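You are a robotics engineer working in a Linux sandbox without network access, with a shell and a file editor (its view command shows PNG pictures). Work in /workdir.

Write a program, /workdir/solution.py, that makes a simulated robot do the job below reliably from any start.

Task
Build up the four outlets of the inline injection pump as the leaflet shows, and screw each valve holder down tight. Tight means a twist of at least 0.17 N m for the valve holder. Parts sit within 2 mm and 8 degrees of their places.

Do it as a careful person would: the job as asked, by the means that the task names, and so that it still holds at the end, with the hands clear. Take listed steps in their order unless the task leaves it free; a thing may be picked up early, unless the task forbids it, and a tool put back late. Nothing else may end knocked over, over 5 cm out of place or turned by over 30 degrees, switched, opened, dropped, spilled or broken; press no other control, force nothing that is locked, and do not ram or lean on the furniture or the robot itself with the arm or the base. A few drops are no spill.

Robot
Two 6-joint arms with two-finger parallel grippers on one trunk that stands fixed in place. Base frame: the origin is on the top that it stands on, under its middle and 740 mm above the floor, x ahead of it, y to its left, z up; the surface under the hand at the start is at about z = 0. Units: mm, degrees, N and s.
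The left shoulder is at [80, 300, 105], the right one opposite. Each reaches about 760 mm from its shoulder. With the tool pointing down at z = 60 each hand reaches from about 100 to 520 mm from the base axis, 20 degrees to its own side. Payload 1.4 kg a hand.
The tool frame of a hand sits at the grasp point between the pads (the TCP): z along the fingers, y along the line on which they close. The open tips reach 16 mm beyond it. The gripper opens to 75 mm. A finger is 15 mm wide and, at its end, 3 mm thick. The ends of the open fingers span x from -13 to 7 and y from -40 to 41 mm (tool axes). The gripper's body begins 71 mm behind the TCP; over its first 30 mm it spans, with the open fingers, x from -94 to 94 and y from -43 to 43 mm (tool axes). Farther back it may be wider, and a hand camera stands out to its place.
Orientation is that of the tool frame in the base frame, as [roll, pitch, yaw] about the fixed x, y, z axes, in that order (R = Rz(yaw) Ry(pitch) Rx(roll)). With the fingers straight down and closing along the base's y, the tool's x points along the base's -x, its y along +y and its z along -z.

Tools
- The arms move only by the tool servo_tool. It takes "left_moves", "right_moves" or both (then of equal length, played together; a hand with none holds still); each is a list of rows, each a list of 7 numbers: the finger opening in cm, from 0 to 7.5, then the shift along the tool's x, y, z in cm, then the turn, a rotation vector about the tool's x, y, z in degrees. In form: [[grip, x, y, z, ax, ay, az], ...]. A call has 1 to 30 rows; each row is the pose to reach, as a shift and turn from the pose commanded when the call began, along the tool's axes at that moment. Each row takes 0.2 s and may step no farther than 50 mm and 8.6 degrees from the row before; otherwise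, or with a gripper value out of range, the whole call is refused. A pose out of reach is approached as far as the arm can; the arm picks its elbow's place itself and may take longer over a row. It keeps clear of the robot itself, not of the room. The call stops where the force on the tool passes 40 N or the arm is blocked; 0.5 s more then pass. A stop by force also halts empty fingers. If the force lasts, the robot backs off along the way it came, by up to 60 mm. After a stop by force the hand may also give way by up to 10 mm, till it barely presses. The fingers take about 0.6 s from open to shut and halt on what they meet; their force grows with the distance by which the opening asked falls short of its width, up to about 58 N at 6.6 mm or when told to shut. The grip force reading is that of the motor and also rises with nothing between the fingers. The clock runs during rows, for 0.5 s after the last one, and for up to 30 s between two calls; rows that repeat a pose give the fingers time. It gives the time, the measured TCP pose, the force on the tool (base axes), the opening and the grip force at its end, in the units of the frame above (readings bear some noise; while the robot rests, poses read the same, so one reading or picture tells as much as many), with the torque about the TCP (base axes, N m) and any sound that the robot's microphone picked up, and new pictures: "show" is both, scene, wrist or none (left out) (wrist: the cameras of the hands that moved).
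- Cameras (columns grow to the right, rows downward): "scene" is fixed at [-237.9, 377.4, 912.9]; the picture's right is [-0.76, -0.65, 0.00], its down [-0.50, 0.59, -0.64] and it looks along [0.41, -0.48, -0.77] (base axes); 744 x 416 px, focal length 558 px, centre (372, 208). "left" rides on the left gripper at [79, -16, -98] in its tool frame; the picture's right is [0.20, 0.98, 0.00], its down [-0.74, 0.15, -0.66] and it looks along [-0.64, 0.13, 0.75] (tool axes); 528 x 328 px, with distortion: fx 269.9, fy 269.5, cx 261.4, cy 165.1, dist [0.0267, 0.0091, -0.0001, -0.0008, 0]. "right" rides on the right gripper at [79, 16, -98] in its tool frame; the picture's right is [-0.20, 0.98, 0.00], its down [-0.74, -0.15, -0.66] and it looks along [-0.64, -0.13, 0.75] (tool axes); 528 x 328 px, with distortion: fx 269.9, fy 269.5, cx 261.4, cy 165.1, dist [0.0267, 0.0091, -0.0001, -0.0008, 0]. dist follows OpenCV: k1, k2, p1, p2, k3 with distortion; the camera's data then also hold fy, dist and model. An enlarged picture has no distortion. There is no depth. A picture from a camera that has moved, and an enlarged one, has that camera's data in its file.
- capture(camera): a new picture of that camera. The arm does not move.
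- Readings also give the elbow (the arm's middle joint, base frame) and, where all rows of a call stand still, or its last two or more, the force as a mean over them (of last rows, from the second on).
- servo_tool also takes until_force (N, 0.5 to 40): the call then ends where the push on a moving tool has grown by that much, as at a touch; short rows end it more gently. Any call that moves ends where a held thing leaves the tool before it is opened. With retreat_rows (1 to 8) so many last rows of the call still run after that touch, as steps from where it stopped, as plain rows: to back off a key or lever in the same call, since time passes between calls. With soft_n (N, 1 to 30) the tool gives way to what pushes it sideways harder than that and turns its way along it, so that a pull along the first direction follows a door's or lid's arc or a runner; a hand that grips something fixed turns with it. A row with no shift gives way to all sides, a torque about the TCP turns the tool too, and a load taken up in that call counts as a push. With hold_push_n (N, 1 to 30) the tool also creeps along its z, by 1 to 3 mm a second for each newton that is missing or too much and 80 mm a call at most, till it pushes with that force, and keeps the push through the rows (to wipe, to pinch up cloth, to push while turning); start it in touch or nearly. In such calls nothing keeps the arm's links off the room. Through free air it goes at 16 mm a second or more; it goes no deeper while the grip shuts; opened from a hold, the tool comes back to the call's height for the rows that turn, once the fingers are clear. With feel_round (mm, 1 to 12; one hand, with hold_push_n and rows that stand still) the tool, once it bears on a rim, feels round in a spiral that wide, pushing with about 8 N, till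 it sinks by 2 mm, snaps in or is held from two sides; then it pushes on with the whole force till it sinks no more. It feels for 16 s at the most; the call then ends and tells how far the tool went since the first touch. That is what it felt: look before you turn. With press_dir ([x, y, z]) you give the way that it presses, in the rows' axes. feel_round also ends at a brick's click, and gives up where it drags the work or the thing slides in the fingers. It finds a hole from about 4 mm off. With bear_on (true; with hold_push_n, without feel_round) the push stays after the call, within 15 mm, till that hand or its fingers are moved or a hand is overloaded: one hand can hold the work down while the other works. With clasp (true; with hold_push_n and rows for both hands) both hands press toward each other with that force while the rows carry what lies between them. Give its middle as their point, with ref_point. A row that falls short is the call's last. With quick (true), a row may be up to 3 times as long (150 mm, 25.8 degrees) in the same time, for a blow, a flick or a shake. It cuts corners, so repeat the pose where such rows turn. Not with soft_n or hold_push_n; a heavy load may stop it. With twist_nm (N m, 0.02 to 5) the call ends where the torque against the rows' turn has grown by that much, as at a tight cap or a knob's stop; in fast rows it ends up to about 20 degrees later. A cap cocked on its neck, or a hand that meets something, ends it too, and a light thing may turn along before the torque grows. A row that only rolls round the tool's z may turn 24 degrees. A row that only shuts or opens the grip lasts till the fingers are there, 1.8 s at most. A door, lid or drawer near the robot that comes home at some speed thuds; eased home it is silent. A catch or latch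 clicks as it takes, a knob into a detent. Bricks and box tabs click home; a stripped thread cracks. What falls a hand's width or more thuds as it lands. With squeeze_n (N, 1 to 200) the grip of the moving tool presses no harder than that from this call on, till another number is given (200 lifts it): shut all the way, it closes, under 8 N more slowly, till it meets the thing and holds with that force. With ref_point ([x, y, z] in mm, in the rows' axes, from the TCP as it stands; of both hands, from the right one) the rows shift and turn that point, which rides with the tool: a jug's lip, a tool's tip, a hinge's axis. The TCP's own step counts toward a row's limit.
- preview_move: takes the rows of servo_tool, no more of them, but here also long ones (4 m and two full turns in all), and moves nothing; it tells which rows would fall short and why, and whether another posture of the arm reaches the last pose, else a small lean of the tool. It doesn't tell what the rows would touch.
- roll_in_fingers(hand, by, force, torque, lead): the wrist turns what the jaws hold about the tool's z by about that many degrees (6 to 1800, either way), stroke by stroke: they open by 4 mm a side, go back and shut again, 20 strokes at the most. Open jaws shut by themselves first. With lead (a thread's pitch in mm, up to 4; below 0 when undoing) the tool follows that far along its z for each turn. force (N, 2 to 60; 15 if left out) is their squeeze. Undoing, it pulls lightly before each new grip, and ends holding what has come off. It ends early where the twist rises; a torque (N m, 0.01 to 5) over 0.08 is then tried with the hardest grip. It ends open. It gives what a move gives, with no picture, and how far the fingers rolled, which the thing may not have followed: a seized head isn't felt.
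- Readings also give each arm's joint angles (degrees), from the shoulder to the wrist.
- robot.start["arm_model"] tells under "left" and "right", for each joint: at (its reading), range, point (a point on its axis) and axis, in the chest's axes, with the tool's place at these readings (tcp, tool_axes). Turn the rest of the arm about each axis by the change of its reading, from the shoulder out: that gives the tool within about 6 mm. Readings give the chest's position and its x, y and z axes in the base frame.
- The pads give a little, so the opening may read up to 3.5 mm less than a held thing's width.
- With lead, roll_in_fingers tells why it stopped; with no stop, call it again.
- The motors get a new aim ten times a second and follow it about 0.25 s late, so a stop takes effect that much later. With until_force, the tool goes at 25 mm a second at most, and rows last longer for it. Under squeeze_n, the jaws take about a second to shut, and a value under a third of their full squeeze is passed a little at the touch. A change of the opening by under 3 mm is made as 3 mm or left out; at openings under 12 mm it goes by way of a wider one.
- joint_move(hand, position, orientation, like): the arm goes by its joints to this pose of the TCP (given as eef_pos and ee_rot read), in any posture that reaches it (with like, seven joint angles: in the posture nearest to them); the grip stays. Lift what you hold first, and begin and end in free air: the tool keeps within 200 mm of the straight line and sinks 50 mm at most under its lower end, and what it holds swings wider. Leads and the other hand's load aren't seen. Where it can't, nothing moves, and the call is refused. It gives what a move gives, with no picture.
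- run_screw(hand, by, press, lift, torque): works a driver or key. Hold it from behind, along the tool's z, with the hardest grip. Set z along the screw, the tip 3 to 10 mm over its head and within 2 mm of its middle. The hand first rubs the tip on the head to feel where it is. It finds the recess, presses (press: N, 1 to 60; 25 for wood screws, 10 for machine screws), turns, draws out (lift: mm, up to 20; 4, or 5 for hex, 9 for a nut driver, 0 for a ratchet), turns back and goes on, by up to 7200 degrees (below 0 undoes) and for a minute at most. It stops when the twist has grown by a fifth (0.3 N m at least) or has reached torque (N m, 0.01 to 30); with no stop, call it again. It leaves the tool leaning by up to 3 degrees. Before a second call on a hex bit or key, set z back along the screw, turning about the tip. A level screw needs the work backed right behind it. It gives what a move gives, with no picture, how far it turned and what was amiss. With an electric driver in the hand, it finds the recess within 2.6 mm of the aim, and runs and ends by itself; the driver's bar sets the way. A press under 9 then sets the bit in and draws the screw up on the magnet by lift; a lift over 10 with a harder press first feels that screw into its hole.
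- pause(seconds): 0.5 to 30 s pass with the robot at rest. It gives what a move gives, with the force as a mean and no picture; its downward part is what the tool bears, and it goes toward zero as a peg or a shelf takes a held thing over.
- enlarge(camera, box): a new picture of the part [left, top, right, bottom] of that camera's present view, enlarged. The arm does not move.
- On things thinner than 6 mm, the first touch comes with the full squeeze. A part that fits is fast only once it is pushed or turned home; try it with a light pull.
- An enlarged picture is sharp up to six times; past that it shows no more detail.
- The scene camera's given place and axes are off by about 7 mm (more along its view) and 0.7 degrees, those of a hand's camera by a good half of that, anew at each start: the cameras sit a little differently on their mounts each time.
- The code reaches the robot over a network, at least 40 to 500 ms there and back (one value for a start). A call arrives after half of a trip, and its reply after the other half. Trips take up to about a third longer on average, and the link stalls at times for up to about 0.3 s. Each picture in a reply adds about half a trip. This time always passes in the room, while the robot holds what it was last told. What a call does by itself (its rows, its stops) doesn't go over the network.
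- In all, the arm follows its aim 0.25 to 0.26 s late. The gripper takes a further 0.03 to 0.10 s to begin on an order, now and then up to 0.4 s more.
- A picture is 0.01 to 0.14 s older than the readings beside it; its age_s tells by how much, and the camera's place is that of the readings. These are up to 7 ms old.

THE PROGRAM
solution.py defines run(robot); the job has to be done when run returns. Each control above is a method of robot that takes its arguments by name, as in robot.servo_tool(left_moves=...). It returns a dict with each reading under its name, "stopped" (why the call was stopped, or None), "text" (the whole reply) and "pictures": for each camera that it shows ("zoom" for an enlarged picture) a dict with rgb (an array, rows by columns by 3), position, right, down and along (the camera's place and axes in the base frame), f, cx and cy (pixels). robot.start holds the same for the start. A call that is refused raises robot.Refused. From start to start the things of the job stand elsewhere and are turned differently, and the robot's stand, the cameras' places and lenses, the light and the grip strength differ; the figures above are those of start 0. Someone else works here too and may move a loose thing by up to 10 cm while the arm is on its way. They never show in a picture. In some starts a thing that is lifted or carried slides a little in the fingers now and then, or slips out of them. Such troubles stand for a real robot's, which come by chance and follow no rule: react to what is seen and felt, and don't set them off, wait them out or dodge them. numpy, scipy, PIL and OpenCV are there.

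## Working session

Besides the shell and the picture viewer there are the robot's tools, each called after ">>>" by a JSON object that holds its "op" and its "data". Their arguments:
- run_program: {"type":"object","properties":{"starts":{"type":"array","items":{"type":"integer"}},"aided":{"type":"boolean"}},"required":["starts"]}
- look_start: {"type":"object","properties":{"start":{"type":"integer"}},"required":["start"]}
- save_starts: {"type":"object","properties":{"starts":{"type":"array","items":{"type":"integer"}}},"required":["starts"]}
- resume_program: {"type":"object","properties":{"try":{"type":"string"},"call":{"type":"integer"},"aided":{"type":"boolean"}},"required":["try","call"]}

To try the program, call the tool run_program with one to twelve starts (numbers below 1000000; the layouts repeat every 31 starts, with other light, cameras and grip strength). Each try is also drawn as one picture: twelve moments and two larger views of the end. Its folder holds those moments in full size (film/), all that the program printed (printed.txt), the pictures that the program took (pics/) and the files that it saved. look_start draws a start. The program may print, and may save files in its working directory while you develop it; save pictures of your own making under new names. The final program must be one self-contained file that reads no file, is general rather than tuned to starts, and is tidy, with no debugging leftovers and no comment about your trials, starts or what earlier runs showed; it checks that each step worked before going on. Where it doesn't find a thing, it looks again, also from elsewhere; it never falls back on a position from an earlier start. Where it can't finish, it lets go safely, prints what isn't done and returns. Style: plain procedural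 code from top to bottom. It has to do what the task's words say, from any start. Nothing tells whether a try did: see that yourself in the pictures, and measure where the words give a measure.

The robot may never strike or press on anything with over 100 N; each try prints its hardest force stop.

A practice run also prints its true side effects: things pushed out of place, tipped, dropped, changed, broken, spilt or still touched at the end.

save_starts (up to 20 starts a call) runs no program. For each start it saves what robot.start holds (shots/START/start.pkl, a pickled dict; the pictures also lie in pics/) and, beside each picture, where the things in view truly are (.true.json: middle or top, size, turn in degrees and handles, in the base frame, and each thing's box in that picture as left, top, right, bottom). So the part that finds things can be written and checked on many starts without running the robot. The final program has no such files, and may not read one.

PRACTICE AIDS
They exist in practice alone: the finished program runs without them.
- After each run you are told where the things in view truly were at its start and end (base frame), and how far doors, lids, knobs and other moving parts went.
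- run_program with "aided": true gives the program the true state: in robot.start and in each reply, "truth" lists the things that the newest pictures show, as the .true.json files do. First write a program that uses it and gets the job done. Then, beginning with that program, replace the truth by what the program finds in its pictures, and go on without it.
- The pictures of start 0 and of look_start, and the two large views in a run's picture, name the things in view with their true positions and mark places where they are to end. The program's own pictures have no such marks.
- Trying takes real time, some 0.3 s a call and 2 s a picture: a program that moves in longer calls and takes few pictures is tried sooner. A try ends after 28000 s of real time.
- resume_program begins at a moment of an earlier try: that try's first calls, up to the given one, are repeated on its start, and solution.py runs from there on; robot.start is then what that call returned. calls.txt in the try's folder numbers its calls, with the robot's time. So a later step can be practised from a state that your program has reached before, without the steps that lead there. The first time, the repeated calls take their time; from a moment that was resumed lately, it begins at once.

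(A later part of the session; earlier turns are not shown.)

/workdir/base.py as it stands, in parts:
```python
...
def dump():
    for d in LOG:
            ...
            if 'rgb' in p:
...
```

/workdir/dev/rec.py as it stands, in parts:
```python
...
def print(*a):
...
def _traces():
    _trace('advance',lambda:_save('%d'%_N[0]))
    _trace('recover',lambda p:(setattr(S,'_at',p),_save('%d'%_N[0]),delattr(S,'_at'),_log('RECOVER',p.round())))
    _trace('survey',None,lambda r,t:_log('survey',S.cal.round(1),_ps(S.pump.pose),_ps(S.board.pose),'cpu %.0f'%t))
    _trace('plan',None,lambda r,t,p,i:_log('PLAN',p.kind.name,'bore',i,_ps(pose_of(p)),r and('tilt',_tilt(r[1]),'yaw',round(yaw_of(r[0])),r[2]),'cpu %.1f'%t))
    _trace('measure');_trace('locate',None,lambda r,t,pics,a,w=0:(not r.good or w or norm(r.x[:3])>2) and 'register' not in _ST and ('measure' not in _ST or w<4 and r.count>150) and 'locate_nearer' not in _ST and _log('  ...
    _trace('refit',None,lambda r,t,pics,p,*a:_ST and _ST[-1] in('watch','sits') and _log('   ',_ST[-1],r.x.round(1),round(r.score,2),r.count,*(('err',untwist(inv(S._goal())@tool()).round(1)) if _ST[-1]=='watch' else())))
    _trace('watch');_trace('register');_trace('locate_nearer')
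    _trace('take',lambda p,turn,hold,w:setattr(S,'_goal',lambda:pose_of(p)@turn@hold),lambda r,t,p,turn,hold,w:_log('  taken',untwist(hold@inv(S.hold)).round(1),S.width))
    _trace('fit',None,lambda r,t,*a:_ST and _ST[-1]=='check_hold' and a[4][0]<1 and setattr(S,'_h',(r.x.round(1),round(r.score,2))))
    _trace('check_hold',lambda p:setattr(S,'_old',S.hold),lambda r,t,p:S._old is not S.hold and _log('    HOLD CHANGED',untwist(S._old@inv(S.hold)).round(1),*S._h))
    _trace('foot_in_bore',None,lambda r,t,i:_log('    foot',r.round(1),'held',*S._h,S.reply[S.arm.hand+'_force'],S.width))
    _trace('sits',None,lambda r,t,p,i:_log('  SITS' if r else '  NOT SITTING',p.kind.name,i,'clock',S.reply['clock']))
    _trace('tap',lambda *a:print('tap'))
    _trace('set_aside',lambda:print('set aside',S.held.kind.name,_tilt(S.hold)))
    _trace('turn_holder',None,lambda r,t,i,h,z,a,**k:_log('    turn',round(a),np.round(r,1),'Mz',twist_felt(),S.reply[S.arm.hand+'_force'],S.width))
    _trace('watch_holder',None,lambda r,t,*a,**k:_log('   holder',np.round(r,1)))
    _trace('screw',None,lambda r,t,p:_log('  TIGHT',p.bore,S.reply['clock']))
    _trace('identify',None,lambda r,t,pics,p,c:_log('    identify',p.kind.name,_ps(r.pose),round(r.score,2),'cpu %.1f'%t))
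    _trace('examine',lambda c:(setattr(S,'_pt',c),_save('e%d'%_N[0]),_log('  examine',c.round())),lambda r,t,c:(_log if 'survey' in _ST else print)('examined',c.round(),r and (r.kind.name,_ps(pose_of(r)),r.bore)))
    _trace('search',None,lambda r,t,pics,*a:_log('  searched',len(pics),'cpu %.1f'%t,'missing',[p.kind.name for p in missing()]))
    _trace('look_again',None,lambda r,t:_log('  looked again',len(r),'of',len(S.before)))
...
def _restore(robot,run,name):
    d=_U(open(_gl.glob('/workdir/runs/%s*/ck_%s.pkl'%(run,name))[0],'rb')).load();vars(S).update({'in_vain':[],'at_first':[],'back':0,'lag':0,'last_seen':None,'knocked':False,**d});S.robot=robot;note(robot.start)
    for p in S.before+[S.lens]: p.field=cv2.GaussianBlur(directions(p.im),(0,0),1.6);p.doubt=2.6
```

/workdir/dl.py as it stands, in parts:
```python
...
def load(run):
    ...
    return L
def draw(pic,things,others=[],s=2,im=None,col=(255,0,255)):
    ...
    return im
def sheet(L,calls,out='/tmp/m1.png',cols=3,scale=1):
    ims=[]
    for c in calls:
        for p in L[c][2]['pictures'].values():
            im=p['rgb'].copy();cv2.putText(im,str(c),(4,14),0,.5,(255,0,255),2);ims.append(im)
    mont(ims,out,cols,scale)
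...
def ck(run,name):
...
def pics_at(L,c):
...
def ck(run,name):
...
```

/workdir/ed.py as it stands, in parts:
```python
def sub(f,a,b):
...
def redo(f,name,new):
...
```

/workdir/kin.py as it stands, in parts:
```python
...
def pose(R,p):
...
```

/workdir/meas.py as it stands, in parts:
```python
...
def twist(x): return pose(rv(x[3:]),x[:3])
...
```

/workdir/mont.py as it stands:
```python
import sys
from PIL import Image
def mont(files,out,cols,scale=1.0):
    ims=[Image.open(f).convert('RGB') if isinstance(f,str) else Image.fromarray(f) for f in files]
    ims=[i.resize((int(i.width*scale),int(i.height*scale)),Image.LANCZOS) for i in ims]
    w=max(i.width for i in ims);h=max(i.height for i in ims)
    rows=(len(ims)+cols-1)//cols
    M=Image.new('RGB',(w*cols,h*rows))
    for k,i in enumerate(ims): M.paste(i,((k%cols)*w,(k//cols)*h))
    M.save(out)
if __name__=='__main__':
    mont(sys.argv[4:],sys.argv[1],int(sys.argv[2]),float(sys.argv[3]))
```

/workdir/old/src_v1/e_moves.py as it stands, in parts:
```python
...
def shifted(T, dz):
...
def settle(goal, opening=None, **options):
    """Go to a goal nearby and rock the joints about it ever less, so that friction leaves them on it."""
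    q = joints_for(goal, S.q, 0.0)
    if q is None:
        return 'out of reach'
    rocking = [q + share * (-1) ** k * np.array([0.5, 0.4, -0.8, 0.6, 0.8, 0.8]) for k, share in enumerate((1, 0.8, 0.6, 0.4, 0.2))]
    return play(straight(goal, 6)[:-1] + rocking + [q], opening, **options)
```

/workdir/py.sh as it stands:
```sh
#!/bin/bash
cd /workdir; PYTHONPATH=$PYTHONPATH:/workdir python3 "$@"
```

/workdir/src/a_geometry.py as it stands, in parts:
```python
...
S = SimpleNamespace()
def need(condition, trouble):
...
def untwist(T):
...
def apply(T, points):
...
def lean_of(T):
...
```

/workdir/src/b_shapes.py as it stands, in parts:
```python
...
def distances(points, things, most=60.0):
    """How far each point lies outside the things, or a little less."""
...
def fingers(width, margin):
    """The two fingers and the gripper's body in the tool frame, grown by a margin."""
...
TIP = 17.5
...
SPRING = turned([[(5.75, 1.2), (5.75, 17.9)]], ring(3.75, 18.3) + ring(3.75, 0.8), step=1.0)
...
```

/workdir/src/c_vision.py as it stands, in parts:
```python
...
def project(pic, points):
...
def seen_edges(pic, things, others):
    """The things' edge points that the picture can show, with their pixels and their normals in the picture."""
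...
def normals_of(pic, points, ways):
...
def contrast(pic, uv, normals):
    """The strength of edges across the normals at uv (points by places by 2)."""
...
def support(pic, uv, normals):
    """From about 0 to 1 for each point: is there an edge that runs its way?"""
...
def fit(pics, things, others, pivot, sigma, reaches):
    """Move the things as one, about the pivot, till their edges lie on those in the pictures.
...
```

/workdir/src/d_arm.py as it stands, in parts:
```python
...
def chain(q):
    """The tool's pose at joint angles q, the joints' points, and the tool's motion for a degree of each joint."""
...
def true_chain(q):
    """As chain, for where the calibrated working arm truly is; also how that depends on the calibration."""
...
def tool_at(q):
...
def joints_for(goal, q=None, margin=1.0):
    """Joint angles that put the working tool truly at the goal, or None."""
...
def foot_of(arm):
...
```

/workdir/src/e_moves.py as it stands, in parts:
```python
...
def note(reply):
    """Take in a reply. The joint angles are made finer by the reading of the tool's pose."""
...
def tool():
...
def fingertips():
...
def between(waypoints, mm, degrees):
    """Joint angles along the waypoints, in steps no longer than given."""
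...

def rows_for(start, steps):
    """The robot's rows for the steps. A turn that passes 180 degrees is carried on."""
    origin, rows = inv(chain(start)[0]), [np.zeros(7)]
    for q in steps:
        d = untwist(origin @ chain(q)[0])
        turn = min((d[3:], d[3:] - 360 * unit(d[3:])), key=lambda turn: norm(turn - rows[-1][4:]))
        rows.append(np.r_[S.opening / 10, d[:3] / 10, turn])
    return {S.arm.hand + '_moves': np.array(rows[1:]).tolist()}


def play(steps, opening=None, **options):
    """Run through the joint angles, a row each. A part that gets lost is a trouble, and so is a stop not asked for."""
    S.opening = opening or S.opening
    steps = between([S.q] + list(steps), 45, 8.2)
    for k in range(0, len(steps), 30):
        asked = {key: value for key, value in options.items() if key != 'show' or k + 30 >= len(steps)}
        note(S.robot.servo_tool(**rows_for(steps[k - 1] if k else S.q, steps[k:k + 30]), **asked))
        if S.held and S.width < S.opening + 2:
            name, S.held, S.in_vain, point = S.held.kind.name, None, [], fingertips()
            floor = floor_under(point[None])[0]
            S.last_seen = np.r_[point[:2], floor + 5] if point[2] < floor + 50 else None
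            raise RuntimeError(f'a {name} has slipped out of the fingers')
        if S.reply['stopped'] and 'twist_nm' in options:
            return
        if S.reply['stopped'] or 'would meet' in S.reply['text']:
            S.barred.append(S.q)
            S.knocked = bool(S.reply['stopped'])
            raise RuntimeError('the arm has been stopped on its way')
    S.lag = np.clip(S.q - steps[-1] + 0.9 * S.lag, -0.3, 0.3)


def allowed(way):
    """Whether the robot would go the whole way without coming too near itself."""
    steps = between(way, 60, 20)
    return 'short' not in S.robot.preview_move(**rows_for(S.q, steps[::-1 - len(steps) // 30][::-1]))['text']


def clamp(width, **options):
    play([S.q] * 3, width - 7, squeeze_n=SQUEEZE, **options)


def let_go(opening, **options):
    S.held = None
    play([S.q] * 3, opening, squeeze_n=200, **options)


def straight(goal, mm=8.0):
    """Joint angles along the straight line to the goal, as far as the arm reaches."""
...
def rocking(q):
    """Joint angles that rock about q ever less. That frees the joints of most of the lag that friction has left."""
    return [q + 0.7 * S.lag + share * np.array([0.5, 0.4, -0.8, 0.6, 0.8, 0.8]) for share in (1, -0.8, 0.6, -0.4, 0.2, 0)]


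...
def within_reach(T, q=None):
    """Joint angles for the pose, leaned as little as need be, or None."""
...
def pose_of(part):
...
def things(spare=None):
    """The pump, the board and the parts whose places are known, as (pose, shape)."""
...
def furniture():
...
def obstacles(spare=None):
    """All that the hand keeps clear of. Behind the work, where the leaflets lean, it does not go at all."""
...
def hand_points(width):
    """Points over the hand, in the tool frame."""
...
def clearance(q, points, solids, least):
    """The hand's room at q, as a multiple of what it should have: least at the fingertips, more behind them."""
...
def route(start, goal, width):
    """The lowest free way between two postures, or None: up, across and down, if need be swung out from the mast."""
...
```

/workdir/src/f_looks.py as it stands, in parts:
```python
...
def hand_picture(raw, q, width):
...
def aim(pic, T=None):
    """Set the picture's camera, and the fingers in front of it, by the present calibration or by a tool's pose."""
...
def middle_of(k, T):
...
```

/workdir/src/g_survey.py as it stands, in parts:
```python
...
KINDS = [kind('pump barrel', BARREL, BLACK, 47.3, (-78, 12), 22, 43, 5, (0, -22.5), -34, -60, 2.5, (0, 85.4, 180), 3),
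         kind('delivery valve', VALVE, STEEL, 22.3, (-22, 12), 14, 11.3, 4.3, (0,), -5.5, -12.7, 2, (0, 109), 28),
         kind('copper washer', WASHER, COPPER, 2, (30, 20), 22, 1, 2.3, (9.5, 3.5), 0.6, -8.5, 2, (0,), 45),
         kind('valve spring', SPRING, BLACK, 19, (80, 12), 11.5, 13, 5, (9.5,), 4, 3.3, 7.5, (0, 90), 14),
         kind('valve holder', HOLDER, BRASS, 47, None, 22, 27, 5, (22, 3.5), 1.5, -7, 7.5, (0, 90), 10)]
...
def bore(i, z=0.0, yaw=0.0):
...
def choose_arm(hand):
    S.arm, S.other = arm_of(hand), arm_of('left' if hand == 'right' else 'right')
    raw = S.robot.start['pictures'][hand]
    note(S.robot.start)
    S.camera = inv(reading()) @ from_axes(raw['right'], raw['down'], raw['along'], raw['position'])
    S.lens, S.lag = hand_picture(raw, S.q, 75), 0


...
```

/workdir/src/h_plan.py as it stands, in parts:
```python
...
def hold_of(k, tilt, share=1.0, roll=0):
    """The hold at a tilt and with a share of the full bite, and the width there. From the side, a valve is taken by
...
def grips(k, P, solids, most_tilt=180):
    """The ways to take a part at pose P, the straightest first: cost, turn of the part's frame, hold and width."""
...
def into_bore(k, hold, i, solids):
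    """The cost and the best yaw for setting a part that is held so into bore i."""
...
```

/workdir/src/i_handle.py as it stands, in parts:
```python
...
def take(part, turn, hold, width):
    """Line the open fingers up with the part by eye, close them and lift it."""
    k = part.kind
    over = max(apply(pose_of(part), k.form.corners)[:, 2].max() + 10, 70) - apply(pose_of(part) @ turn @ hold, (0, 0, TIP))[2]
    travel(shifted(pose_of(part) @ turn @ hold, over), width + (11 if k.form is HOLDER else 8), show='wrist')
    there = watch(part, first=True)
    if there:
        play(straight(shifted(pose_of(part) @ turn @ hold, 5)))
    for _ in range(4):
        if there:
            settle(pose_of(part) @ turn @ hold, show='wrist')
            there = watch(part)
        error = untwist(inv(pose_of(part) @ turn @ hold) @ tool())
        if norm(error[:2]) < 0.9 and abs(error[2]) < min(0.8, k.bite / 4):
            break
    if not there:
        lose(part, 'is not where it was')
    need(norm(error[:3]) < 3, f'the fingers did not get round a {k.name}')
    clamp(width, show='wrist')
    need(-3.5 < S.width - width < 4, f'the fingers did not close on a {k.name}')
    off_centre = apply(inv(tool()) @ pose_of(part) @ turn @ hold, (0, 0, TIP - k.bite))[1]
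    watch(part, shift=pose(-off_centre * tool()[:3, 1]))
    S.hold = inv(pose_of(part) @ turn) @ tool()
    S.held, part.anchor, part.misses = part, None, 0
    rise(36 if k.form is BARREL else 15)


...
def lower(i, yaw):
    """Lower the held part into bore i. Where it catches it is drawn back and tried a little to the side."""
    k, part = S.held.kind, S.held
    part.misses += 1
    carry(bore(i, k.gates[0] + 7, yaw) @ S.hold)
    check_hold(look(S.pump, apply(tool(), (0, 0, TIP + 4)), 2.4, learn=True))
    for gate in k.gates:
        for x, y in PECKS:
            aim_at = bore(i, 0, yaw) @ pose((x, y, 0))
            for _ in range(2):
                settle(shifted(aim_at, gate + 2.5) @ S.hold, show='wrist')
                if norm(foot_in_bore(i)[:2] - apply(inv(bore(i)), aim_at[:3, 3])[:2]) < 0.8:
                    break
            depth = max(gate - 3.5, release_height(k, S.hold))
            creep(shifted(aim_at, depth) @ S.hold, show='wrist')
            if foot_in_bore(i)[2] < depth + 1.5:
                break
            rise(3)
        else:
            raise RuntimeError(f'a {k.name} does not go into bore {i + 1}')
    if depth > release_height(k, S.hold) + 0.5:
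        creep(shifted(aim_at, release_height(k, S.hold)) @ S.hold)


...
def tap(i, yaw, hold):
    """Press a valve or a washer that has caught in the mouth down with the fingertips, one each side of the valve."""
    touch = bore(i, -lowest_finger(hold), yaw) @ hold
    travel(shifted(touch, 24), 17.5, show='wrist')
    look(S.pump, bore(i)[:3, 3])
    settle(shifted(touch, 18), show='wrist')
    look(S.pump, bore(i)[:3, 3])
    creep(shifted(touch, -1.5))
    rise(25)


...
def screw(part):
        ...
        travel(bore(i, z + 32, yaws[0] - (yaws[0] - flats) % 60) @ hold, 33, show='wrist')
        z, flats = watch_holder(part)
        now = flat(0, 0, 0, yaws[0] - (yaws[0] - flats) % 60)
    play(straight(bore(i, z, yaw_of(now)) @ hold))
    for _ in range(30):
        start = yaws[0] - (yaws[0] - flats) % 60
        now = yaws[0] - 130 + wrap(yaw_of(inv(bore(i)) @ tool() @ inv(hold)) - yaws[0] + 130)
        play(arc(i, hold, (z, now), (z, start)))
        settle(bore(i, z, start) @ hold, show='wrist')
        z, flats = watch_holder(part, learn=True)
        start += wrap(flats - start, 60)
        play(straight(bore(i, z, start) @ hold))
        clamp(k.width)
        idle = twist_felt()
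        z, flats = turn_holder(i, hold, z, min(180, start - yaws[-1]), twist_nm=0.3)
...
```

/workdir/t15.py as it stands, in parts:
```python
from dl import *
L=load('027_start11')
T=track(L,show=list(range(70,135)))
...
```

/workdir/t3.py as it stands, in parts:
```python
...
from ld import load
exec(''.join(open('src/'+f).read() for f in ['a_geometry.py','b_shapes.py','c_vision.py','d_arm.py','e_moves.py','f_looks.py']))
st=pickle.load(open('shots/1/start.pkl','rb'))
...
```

```bash
cd /workdir && cat > t20.py <<'EOF'
from dl import *
L=load('027_start11');ck('027_start11',600)
S.robot=SimpleNamespace(start=L[0][2])
k=KINDS[3];ims=[];keep=[]
for c,tk,tilt in ((543,[0.3,0.3,-0.8,-0.2,-0.5,5.1],4),(545,[0.3,0.3,-0.8,-0.2,-0.5,5.1],4),(565,[-1.2,-0.1,-0.3,-0.4,0,-0.1],4),(569,[-1.2,-0.1,-0.3,-0.4,0,-0.1],4),(591,[0.2,0,0.3,0.1,0.2,0.2],4),(593,[0.2,0,0.3,0.1,0.2,0.2],4),
          (607,[0.3,-0.1,-0.1,-0.2,0.4,0.2],4),(611,[0.3,-0.1,-0.1,-0.2,0.4,0.2],4),(613,[0.3,-0.1,-0.1,-0.2,0.4,0.2],4),(617,[0.3,-0.1,-0.1,-0.2,0.4,0.2],4),(646,[-0.2,0.6,1.8,3.4,0.3,0.3],-30),(648,[-0.2,0.6,1.8,3.4,0.3,0.3],-30)):
    pics=pics_at(L,c);hold=inv(twist(tk))@hold_of(k,tilt)[0];T=tool()@inv(hold)
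    keep.append((c,pics,T))
    im=draw(pics[1],[(T,SPRING)],s=3);u=(project(pics[1],middle_of(k,T))*3).astype(int)
    im=im[u[1]-190:u[1]+190,u[0]-130:u[0]+130].copy();cv2.putText(im,str(c),(4,14),0,.5,(255,0,255),2);ims.append(im)
pickle.dump([(c,[SimpleNamespace(**{**vars(p),'cover':[(T_,round(p.width)) for T_,_ in p.cover]}) for p in pics],T) for c,pics,T in keep],open('/tmp/spr.pkl','wb'))
mont(ims,'/tmp/m1.png',6,1)
EOF
./py.sh t20.py
```

```text
(no output)
```

View /tmp/m1.png

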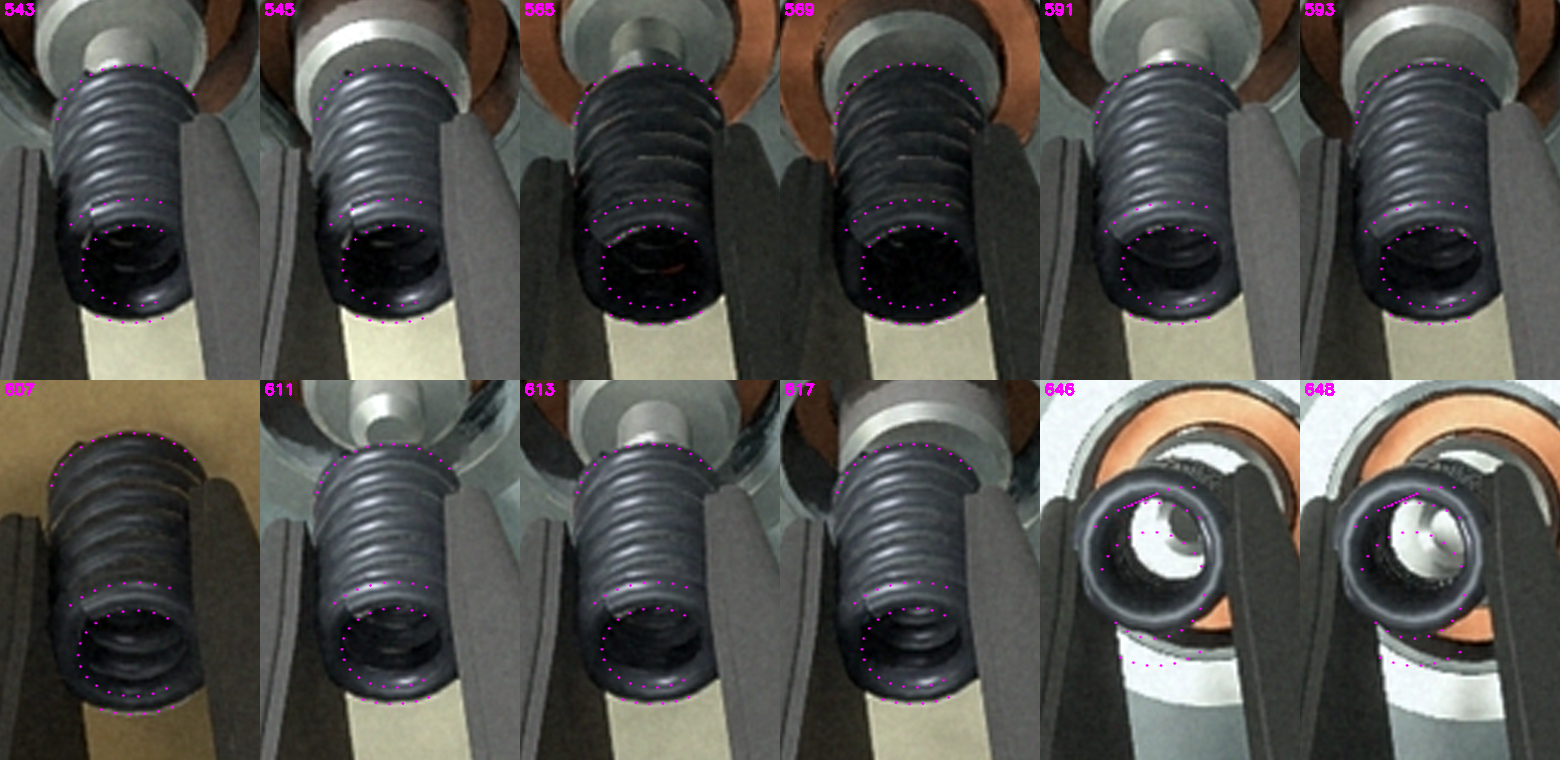

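```bash
cd /workdir && cat > t21.py <<'EOF'
from dl import *
ck('027_start11',600)
D=pickle.load(open('/tmp/spr.pkl','rb'));k=KINDS[3]
def outline_score(pic,T,form):
    uv, normals = normals_of(pic, *seen_edges(pic, [(T, form)], []))
    hull = cv2.convexHull(project(pic, apply(T, form.corners)).astype('f4'))
    outer = np.array([cv2.pointPolygonTest(hull, p, True) < 2 for p in uv])
    g=contrast(pic,uv[outer][:,None],normals[outer])[:,0]
    return support(pic, uv[outer], normals[outer]).sum()/(outer.sum()+3),(g*g/(g*g+0.05**2)).sum()/(outer.sum()+3),outer.sum()
for c,pics,T in D[:10]:
    for p in pics: p.cover=[(a,fingers(b,1.2)) for a,b in p.cover]
    def fit_from(slide, sigma):
        start = T @ pose((0, 0, k.waist)) @ twist(slide) @ pose((0, 0, -k.waist))
        found = fit(pics, [(start, k.form)], [], start @ pose((0, 0, k.waist)), sigma, (2, 1.5, 1, 0.6, 0.4))
        found.pose = found.motion @ start;found.o=outline_score(pics[1],found.pose,k.form)
        return found
    best = fit_from(np.zeros(6), (0.6, 0.3, 0.6, 0.5, 1.5, 2))
    slides = [(x, 0, z, 0, pivot, 0) for x in (-3, 0, 3) for z in (-5, -2.5, 0, 2.5) for pivot in (-12, 0, 12)]
    alts=[fit_from(slide, (2, 0.3, 2, 1, 6, 8)) for slide in slides]
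    print(c,'stay',round(best.score,2),np.round(best.o,2))
    for key in (lambda f:f.score,lambda f:f.score+f.o[0]):
        a=max(alts,key=key);print('     alt',round(a.score,2),np.round(a.o,2),untwist(inv(T)@a.pose).round(1))
    for sl in ((0,0,3),(0,0,-3),(3,0,0),(-3,0,0)):
        b=fit_from(np.r_[sl,0,0,0],(0.6, 0.3, 0.6, 0.5, 1.5, 2));print('        as if slid',sl,round(b.score,2),np.round(b.o,2),untwist(inv(T)@b.pose).round(1)) if c in(543,569,613) else 0
EOF
./py.sh t21.py
```

```text
543 stay 0.46 [ 0.67  0.73 21.  ]
     alt 0.52 [ 0.57  0.64 22.  ] [ 2.2 -0.2 -3.6  0.6  5.6 -0.7]
     alt 0.48 [ 0.66  0.76 21.  ] [ 2.1 -1.2 -4.7 -1.3  7.4  1.1]
        as if slid (0, 0, 3) 0.28 [ 0.3   0.36 17.  ] [-0.6 -0.1  2.6 -0.1  1.9 -0. ]
        as if slid (0, 0, -3) -0.02 [ 0.03  0.41 25.  ] [-0.1 -0.2 -3.1 -0.4  0.4  0. ]
        as if slid (3, 0, 0) 0.12 [ 0.05  0.23 19.  ] [ 3.2  0.1 -0.3 -0.2 -1.2  0. ]
        as if slid (-3, 0, 0) 0.06 [ 0.19  0.47 27.  ] [-2.9 -0.3  0.  -0.2  0.4  0. ]
545 stay 0.46 [ 0.63  0.63 21.  ]
     alt 0.54 [ 0.46  0.48 20.  ] [-1.7 -0.2  1.1 -1.   8.9 -0.2]
     alt 0.54 [ 0.65  0.69 28.  ] [-5.1 -0.1  2.  -1.  16.5 -2.9]
565 stay 0.56 [ 0.74  0.81 24.  ]
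     alt 0.58 [ 0.74  0.8  24.  ] [ 1.7 -0.4 -2.9 -0.   4.9 -0.2]
     alt 0.58 [ 0.74  0.8  24.  ] [ 1.7 -0.4 -2.9 -0.   4.9 -0.2]
569 stay 0.55 [ 0.75  0.79 24.  ]
     alt 0.57 [ 0.76  0.8  25.  ] [ 2.1 -0.3 -3.3 -0.4  4.3  0. ]
     alt 0.57 [ 0.76  0.8  25.  ] [ 2.1 -0.3 -3.3 -0.4  4.3  0. ]
        as if slid (0, 0, 3) 0.31 [ 0.24  0.34 21.  ] [-0.4  0.   2.4 -0.1  1.8  0. ]
        as if slid (0, 0, -3) 0.36 [ 0.39  0.52 30.  ] [-0.6 -0.4 -2.6  0.   1.4 -0. ]
        as if slid (3, 0, 0) 0.27 [ 0.29  0.28 21.  ] [ 2.5 -0.1 -0.7 -0.2  1.3 -0. ]
        as if slid (-3, 0, 0) 0.3 [ 0.39  0.52 31.  ] [-2.8 -0.   0.5  0.1 -1.4  0. ]
591 stay 0.42 [ 0.7   0.76 22.  ]
     alt 0.5 [ 0.73  0.74 22.  ] [ 1.4 -0.5 -3.2 -1.5  7.2  1. ]
     alt 0.47 [ 0.77  0.76 20.  ] [ 1.9 -0.7 -3.7 -2.   5.7  3.8]
593 stay 0.52 [ 0.69  0.7  21.  ]
     alt 0.53 [ 0.47  0.53 23.  ] [-2.3 -0.7  0.2  0.  12.5 -0.8]
     alt 0.51 [ 0.71  0.71 21.  ] [ 0.1 -0.1 -0.5  0.5  0.3  0.5]
607 stay 0.69 [ 0.83  0.82 20.  ]
     alt 0.69 [ 0.83  0.83 20.  ] [ 0.6 -0.1 -1.   0.4  0.4  0.4]
     alt 0.69 [ 0.83  0.83 20.  ] [ 0.6 -0.1 -1.   0.4  0.4  0.4]
611 stay 0.39 [ 0.72  0.72 20.  ]
     alt 0.49 [ 0.69  0.63 20.  ] [ 3.8 -0.  -4.9  0.8 -1.6 -0.3]
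     alt 0.49 [ 0.69  0.63 20.  ] [ 3.8 -0.  -4.9  0.8 -1.6 -0.3]
613 stay 0.4 [ 0.71  0.76 20.  ]
     alt 0.54 [ 0.68  0.66 21.  ] [ 3.8 -0.  -5.   0.1 -1.   0. ]
     alt 0.53 [ 0.71  0.67 19.  ] [ 1.8  0.2 -2.7  1.1  5.2  0.5]
        as if slid (0, 0, 3) 0.35 [ 0.29  0.32 16.  ] [-0.5  0.   2.3  0.1  0.7  0. ]
        as if slid (0, 0, -3) 0.08 [ 0.14  0.45 22.  ] [ 1.2 -0.4 -3.2  0.1 -3.5  0. ]
        as if slid (3, 0, 0) 0.23 [ 0.31  0.36 14.  ] [ 3.   0.  -0.6  0.1 -1.3  0. ]
        as if slid (-3, 0, 0) 0.06 [ 0.02  0.34 27.  ] [-3.5 -0.1 -0.1 -0.   2.2  0. ]
617 stay 0.47 [ 0.77  0.77 20.  ]
     alt 0.61 [ 0.79  0.77 20.  ] [-0.2 -0.2 -1.2  0.5  7.2 -0.2]
     alt 0.61 [ 0.79  0.77 20.  ] [-0.2 -0.2 -1.2  0.5  7.2 -0.2]
```

```bash
cd /workdir && cat > e1.py <<'EOF'
from ed import *
# exact aim tracking
sub('e_moves.py',"""    steps = between([S.q] + list(steps), 45, 8.2)
""","""    steps = between([S.aim] + list(steps), 45, 8.2)
""")
sub('e_moves.py',"""        note(S.robot.servo_tool(**rows_for(steps[k - 1] if k else S.q, steps[k:k + 30]), **asked))
""","""        note(S.robot.servo_tool(**rows_for(steps[k:k + 30]), **asked))
        S.aim = S.q if S.reply['stopped'] else steps[k:k + 30][-1]
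""")
sub('e_moves.py',"""    S.lag = np.clip(S.q - steps[-1] + 0.9 * S.lag, -0.3, 0.3)
""","""    S.aim = S.q + 0.75 * np.clip(S.aim - S.q, -0.7, 0.7)
""")
sub('e_moves.py','''    """Run through the joint angles, a row each. A part that gets lost is a trouble, and so is a stop not asked for."""
''','''    """Run through the joint angles, a row each. A part that gets lost is a trouble, and so is a stop not asked for.

    Rows count from the joints' last aim. Noting that as nearer to where they are makes up for some of their lag.
    """
''')
sub('e_moves.py',"def rows_for(start, steps):","def rows_for(steps):")
sub('e_moves.py',"inv(chain(start)[0]), [np.zeros(7)]","inv(chain(S.aim)[0]), [np.zeros(7)]")
sub('e_moves.py',"rows_for(S.q, steps[::-1","rows_for(steps[::-1")
sub('e_moves.py',"play([S.q] * 3, width - 7","play([S.aim] * 3, width - 7")
sub('e_moves.py',"play([S.q] * 3, opening","play([S.aim] * 3, opening")
sub('e_moves.py',"[q + 0.7 * S.lag + share","[q + share")
redo('e_moves.py','settle','''
def settle(goal, slack=0.8):
    """Go to the goal, and again, ever less strictly, till friction leaves the fingertips within the slack of it."""
    q = joints_for(goal, S.q, 0.0)
    need(q is not None, 'a place is out of reach')
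    for n in range(5):
        play(straight(goal, 6)[:-1] + rocking(q))
        off = norm(fingertips() - apply(goal, (0, 0, TIP)))
        if off < slack * (1 + n / 3) or n and off > 4.5:
            break
''')
sub('g_survey.py',"S.lens, S.lag = hand_picture(raw, S.q, 75), 0","S.lens, S.aim = hand_picture(raw, S.q, 75), S.q")
sub('i_handle.py',"settle(pose_of(part) @ turn @ hold, show='wrist')","settle(pose_of(part) @ turn @ hold)")
sub('i_handle.py',"settle(shifted(aim_at, gate + 2.5) @ S.hold, show='wrist')","settle(shifted(aim_at, gate + 2.5) @ S.hold)")
sub('i_handle.py',"settle(shifted(touch, 18), show='wrist')","settle(shifted(touch, 18))")
sub('i_handle.py',"settle(bore(i, z, start) @ hold, show='wrist')","settle(bore(i, z, start) @ hold, 1.2)")
# hold check
redo('f_looks.py','check_hold','''
def outline_score(pic, T, form):
    """How well the picture shows the outline of a thing at pose T against what is behind it."""
    uv, normals = normals_of(pic, *seen_edges(pic, [(T, form)], things()))
    hull = cv2.convexHull(project(pic, apply(T, form.corners)).astype('f4'))
    outer = [cv2.pointPolygonTest(hull, p, True) < 2 for p in uv]
    return support(pic, uv, normals)[outer].sum() / (sum(outer) + 3) if any(outer) else 0.0


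def check_hold(pics):
    """See whether the held part has slid or turned in the fingers, and go by that from now on."""
    k, T = S.held.kind, tool() @ inv(S.hold)

    def fit_from(slide, sigma):
        start = T @ pose((0, 0, k.waist)) @ twist(slide) @ pose((0, 0, -k.waist))
        found = fit(pics, [(start, k.form)], things(), start @ pose((0, 0, k.waist)), sigma, (2, 1.5, 1, 0.6, 0.4))
        found.pose = found.motion @ start
        found.slid = norm(middle_of(k, found.pose) - middle_of(k, T))
        found.tipped = lean_of(inv(T) @ found.pose)
        found.merit = found.score + outline_score(pics[-1], found.pose, k.form) - 0.03 * found.slid - 0.01 * found.tipped
        return found

    best = fit_from(np.zeros(6), (0.6, 0.3, 0.6, 0.5, 1.5, 2))
    if best.score < 0.5:
        slides = [(x, 0, z, 0, pivot, 0) for x in (-3, 0, 3) for z in (-5, -2.5, 0, 2.5) for pivot in (-12, 0, 12)]
        other = max((fit_from(slide, (2, 0.3, 2, 1, 6, 8)) for slide in slides), key=lambda found: found.merit)
        best = other if other.merit > best.merit + 0.2 else best
    if best.score > 0.4 and (best.slid > 1.0 or best.tipped > 1.5 + 30 / k.height):
        S.hold = inv(best.pose) @ tool()
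''')
EOF
./py.sh e1.py; sed -i "s/vars(S).update({'in_vain':\[\],'at_first':\[\],'back':0,'lag':0,'last_seen':None,'knocked':False,\*\*d});S.robot=robot;note(robot.start)/vars(S).update({'in_vain':[],'at_first':[],'back':0,'last_seen':None,'knocked':False,**d});S.robot=robot;note(robot.start);S.aim=d.get('aim',S.q)/" dev/rec.py; grep -n "S.aim" dev/rec.py | cut -c1-80
cat > t22.py <<'EOF'
from dl import *
ck('027_start11',655)
part=min([p for p in S.parts if p.kind is KINDS[4]],key=lambda p:norm(pose_of(p)[:3,3]-foot_of(S.arm)))
print(S.arm.limits)
for p in [p for p in S.parts if p.kind is KINDS[4]]:
    print(pose_of(p)[:3,3].round(),norm(pose_of(p)[:3,3]-foot_of(S.arm)).round())
    for cost,turn,hold,w in grips(p.kind,pose_of(p),obstacles(p),64):
        G=pose_of(p)@turn@hold;over=70-apply(G,(0,0,TIP))[2]
        q=within_reach(shifted(G,over));q0=joints_for(G)
        print('  ',round(cost,1),round(np.degrees(np.arctan2(hold[0,2],-hold[2,2]))),q0.round(),None if q is None else q.round(),None if q is None else round(clearance(q,hand_points(33),obstacles(),9),2),q is not None and route(S.q,q,33) is not None, into_bore(p.kind,hold,3,obstacles(p)))
EOF
./py.sh t22.py
```

```text
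94:    d=_U(open(_gl.glob('/workdir/runs/%s*/ck_%s.pkl'%(run,name))[0],'rb')).lo
[[-148.  -88.    2.  -88.    2. -118.]
 [ 173.  118.  175.   88.  178.  118.]]
[ 99. -93.   1.] 211.0
   1.7 0 [ 78.  -1. 125.  56.  88. -10.] [ 78.  -4. 117.  67.  88. -10.] 1.77 True (inf, None)
   3.3 4 [ 77.  -5. 128.  53.  87. -10.] [ 77.  -8. 120.  64.  87. -10.] 1.85 True (inf, None)
   3.6 -4 [ 79.   3. 122.  59.  89.  -9.] [ 79.  -0. 114.  70.  89.  -9.] 1.81 True (inf, None)
   4.8 8 [ 81. -11. 133.  55.  80. -67.] [ 80. -13. 123.  67.  80. -67.] 1.71 True (np.float64(inf), np.float64(151.60490327876838))
   6.6 -8 [  93.  -21.  143.   54.   95. -115.] [  94.  -27.  136.   64.   96. -114.] 2.27 True (inf, None)
   7.9 12 [ 76. -13. 135.  47.  85. -11.] [ 76. -16. 126.  58.  85. -11.] 2.07 True (np.float64(8.865884936613428), np.float64(101.60490327876838))
   7.1 -12 [  97.  -23.  145.   53.   99. -111.] [  96.  -25.  136.   65.   99. -112.] 2.34 True (inf, None)
   8.7 16 [ 77. -16. 137.  48. 100.  49.] [ 77. -18. 127.  59. 100.  48.] 2.21 True (np.float64(5.403312716717625), np.float64(131.60490327876838))
   8.2 -16 [ 100.  -23.  147.   51.  104. -108.] [ 100.  -26.  138.   63.  104. -108.] 2.29 True (inf, None)
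   8.6 20 [ 80. -18. 139.  46. 103.  51.] [ 80. -21. 129.  58. 103.  51.] 2.22 True (np.float64(4.497430885255106), np.float64(141.60490327876838))
   9.7 -20 [ 104.  -24.  149.   49.  108. -104.] [ 104.  -27.  139.   62.  108. -104.] 2.25 True (inf, None)
   10.3 25 [ 84. -22. 142.  44. 108.  54.] [ 83. -24. 132.  56. 108.  53.] 2.16 True (np.float64(4.150422372984105), np.float64(141.60490327876838))
   11.7 -25 [ 109.  -23.  151.   47.  113. -100.] [ 109.  -27.  142.   60.  113. -100.] 2.2 True (inf, None)
   12.0 30 [ 88. -24. 144.  43. 113.  57.] [ 88. -26. 134.  54. 113.  56.] 2.11 True (np.float64(4.068704204398128), np.float64(141.60490327876838))
   14.8 -30 [113. -22. 152.  45. 119. -95.] [113. -27. 144.  59. 119. -95.] 2.16 True (inf, None)
   14.1 36 [ 93. -26. 147.  41. 120.  60.] [ 93. -29. 137.  53. 120.  60.] 2.04 True (np.float64(5.0799010493171775), np.float64(141.60490327876838))
   22.9 -36 [118. -19. 154.  43. 125. -90.] [118. -25. 146.  57. 125. -90.] 2.1 True (inf, None)
   16.2 42 [ 99. -28. 149.  40. 127.  65.] [ 98. -30. 140.  52. 127.  65.] 1.98 True (np.float64(5.174358469119458), np.float64(141.60490327876838))
   18.4 48 [104. -28. 152.  39. 134.  70.] [104. -31. 143.  51. 134.  70.] 1.93 True (inf, None)
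   20.7 55 [111. -26. 154.  39. 143.  77.] [111. -30. 145.  52. 143.  77.] 1.88 True (inf, None)
[ 116. -175.    0.] 137.0
   17.0 0 [ 77. -23. 142.  61.  88. -52.] [ 77. -25. 132.  73.  88. -52.] 2.47 True (inf, None)
   19.3 4 [ 73. -25. 143.  61.  85. -56.] [ 73. -27. 133.  73.  85. -56.] 2.37 True (inf, None)
   18.4 -4 [ 80. -20. 141.  62.  91. -48.] [ 80. -22. 131.  74.  91. -49.] 2.46 True (inf, None)
   21.5 8 [ 69. -28. 144.  61.  81. -60.] [ 69. -29. 134.  73.  81. -60.] 2.28 True (np.float64(inf), np.float64(151.60490327876838))
   19.9 -8 [ 83. -16. 140.  62.  94. -45.] [ 83. -19. 131.  75.  94. -45.] 2.42 True (inf, None)
   23.8 12 [ 64. -30. 145.  61.  77. -64.] [ 64. -31. 134.  73.  77. -64.] 2.17 True (np.float64(8.865884936613428), np.float64(101.60490327876838))
   21.4 -12 [ 86. -13. 139.  63.  97. -42.] [ 86. -16. 130.  75.  97. -42.] 2.37 True (inf, None)
   27.2 16 [ 59. -31. 145.  62.  73. -69.] [ 59. -32. 135.  73.  73. -69.] 2.0 True (np.float64(5.403312716717625), np.float64(131.60490327876838))
   22.8 -16 [ 89.  -9. 137.  64.  99. -39.] [ 88. -13. 129.  76.  99. -40.] 2.33 False (inf, None)
   25.2 20 [ 69. -36. 148.  58. 105.  59.] [ 69. -37. 137.  69. 105.  58.] 1.89 True (np.float64(4.497430885255106), np.float64(141.60490327876838))
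   24.6 -20 [ 91.  -5. 136.  65. 101. -37.] [ 91.  -9. 128.  77. 101. -37.] 2.14 False (inf, None)
   26.3 25 [ 75. -39. 149.  59. 111.  64.] [ 75. -39. 139.  69. 111.  64.] 1.67 True (np.float64(4.150422372984105), np.float64(141.60490327876838))
   27.3 -25 [ 93.  -0. 134.  67. 103. -34.] [ 93.  -5. 127.  79. 103. -34.] 0.83 False (inf, None)
   26.7 30 [ 83. -40. 150.  60. 117.  71.] [ 82. -40. 140.  70. 117.  71.] 1.44 True (np.float64(4.068704204398128), np.float64(141.60490327876838))
   36.3 -30 [122. -27. 155.  63. 116. -65.] [121. -31. 146.  77. 116. -65.] 0.44 False (inf, None)
   37.5 36 [ 92. -40. 152.  62. 124.  81.] [ 91. -40. 141.  73. 124.  80.] 1.2 True (np.float64(5.0799010493171775), np.float64(141.60490327876838))
   36.8 -36 [128. -20. 156.  62. 120. -56.] [127. -26. 147.  77. 120. -57.] 0.45 False (inf, None)
   46.2 42 [101. -37. 152.  65. 130.  92.] [101. -39. 142.  76. 130.  92.] 0.98 False (np.float64(5.174358469119458), np.float64(141.60490327876838))
   50.8 -42 [133. -12. 155.  62. 123. -48.] [133. -20. 148.  77. 123. -48.] 0.52 False (inf, None)
   56.0 48 [111. -32. 152.  70. 136. 107.] [111. -34. 143.  81. 136. 106.] 0.77 False (inf, None)
[ 140. -327.    0.] 85.0
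   32.0 -30 [-62.  -4. 142.  70.  77.  26.] [-62. -10. 135.  83.  77.  26.] 0.48 False (inf, None)
   32.1 -36 [-64.   3. 140.  71.  75.  23.] [-64.  -3. 134.  83.  75.  23.] 0.0 False (inf, None)
   25.7 -42 [-65.  10. 138.  72.  74.  21.] [-65.   3. 133.  84.  74.  21.] 0.47 False (inf, None)
   37.8 -48 [-66.  17. 136.  73.  73.  18.] [-67.   7. 133.  85.  72.  16.] 0.83 False (inf, None)
[ 138. -218.   -1.] 113.0
   23.7 -4 [ 66. -27. 146.  64.  92. -47.] [ 65. -29. 135.  76.  92. -47.] 1.31 True (inf, None)
   17.6 -8 [ 69. -23. 145.  64.  95. -43.] [ 69. -26. 135.  77.  95. -43.] 1.4 False (inf, None)
   18.3 -12 [ 72. -19. 144.  65.  97. -40.] [ 72. -23. 134.  77.  97. -40.] 1.48 False (inf, None)
   20.7 -16 [ 75. -15. 143.  65.  99. -37.] [ 75. -19. 134.  78.  99. -37.] 1.56 False (inf, None)
   23.2 -20 [ 77. -11. 142.  66. 101. -34.] [ 77. -16. 133.  79. 101. -34.] 1.64 False (inf, None)
   24.6 -25 [ 80.  -6. 140.  67. 103. -30.] [ 79. -11. 132.  80. 103. -31.] 1.73 False (inf, None)
   41.9 -30 [ 82.  -1. 138.  69. 105. -27.] [ 82.  -6. 131.  81. 105. -27.] 1.72 False (inf, None)
```

```bash
cd /workdir && cat > t22.py <<'EOF'
from dl import *
ck('027_start11',655);S.barred=[]
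def parts_of(q,points,solids,least):
    T, joints = true_chain(q)[:2]
    p, upper = apply(S.fix @ T, points), joints[2] - joints[1]
    along = np.clip((p - joints[1]) @ upper / (upper @ upper), 0, 1)
    a=norm(p - joints[1] - np.outer(along, upper), axis=1).min() - 36;b=distances(p, furniture()[:1]).min()
    forearm = distances(np.linspace(joints[2], joints[4], 12), solids).min() - 32
    room = distances(p, solids) / (least + 0.07 * np.clip(12 - points[:, 2], 0, 80))
    return np.round([a,b,forearm,room.min()],1)
for p in [p for p in S.parts if p.kind is KINDS[4]][2:]:
    print(pose_of(p)[:3,3].round(),norm(pose_of(p)[:3,3]-foot_of(S.arm)).round())
    for cost,turn,hold,w in grips(p.kind,pose_of(p),obstacles(p),64):
        G=pose_of(p)@turn@hold;over=70-apply(G,(0,0,TIP))[2]
        q=within_reach(shifted(G,over));q0=joints_for(G)
        print('  ',round(cost,1),round(np.degrees(np.arctan2(hold[0,2],-hold[2,2]))),q0.round(),q.round(),parts_of(q,hand_points(33),obstacles(),9),route(S.q,q,33) is not None)
        if round(np.degrees(np.arctan2(hold[0,2],-hold[2,2]))) in(-36,-12):
            for h in (80,100,130,160,185,205,225,245):
                T=tool_at(q);t=within_reach(shifted(T,h-T[2,3]),q) if h>T[2,3] else q
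                print('        ',h,None if t is None else (t.round(),parts_of(t,hand_points(33),obstacles(),9)))
EOF
./py.sh t22.py; ls runs/027_start11/film
```

```text
[ 140. -327.    0.] 85.0
   32.0 -30 [-62.  -4. 142.  70.  77.  26.] [-62. -10. 135.  83.  77.  26.] [11.7 21.8 28.   2. ] False
   24.2 -36 [-64.   3. 140.  71.  75.  23.] [-64.  -3. 134.  83.  75.  23.] [13.8 21.8 28.   2.2] False
         80 (array([-64.,  -3., 134.,  83.,  75.,  23.]), array([13.8, 21.8, 28. ,  2.2]))
         100 None
         130 None
         160 None
         185 None
         205 None
         225 None
         245 None
   25.0 -42 [-65.  10. 138.  72.  74.  21.] [-65.   3. 133.  84.  74.  21.] [15.9 21.8 28.   2.1] False
   37.8 -48 [-66.  17. 136.  73.  73.  18.] [-67.   7. 133.  85.  72.  16.] [16.7 21.6 28.   2. ] False
[ 138. -218.   -1.] 113.0
   23.7 -4 [ 66. -27. 146.  64.  92. -47.] [ 65. -29. 135.  76.  92. -47.] [26.3 33.3 28.   1.8] True
   17.6 -8 [ 69. -23. 145.  64.  95. -43.] [ 69. -26. 135.  77.  95. -43.] [28.  33.2 28.   1.9] False
   18.3 -12 [ 72. -19. 144.  65.  97. -40.] [ 72. -23. 134.  77.  97. -40.] [29.6 36.  28.   1.9] False
         80 (array([ 72., -23., 134.,  77.,  97., -40.]), array([29.6, 36. , 28. ,  1.9]))
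         100 (array([ 72., -23., 132.,  80.,  97., -40.]), array([33.1, 38.5, 28. ,  2.2]))
         130 (array([ 77., -31., 128.,  85., 101., -34.]), array([38.4, 37.8, 28. ,  3.4]))
         160 None
         185 None
         205 None
         225 None
         245 None
   20.7 -16 [ 75. -15. 143.  65.  99. -37.] [ 75. -19. 134.  78.  99. -37.] [31.2 38.8 28.   1.9] False
   23.2 -20 [ 77. -11. 142.  66. 101. -34.] [ 77. -16. 133.  79. 101. -34.] [32.7 40.4 28.   2.1] False
   24.6 -25 [ 80.  -6. 140.  67. 103. -30.] [ 79. -11. 132.  80. 103. -31.] [34.6 45.  28.   2.3] False
   41.9 -30 [ 82.  -1. 138.  69. 105. -27.] [ 82.  -6. 131.  81. 105. -27.] [34.3 49.6 28.   2.3] False
00_0s.png
01_59s.png
02_100s.png
03_148s.png
04_212s.png
05_300s.png
06_472s.png
07_651s.png
08_851s.png
09_1001s.png
10_1171s.png
11_1357s.png
```

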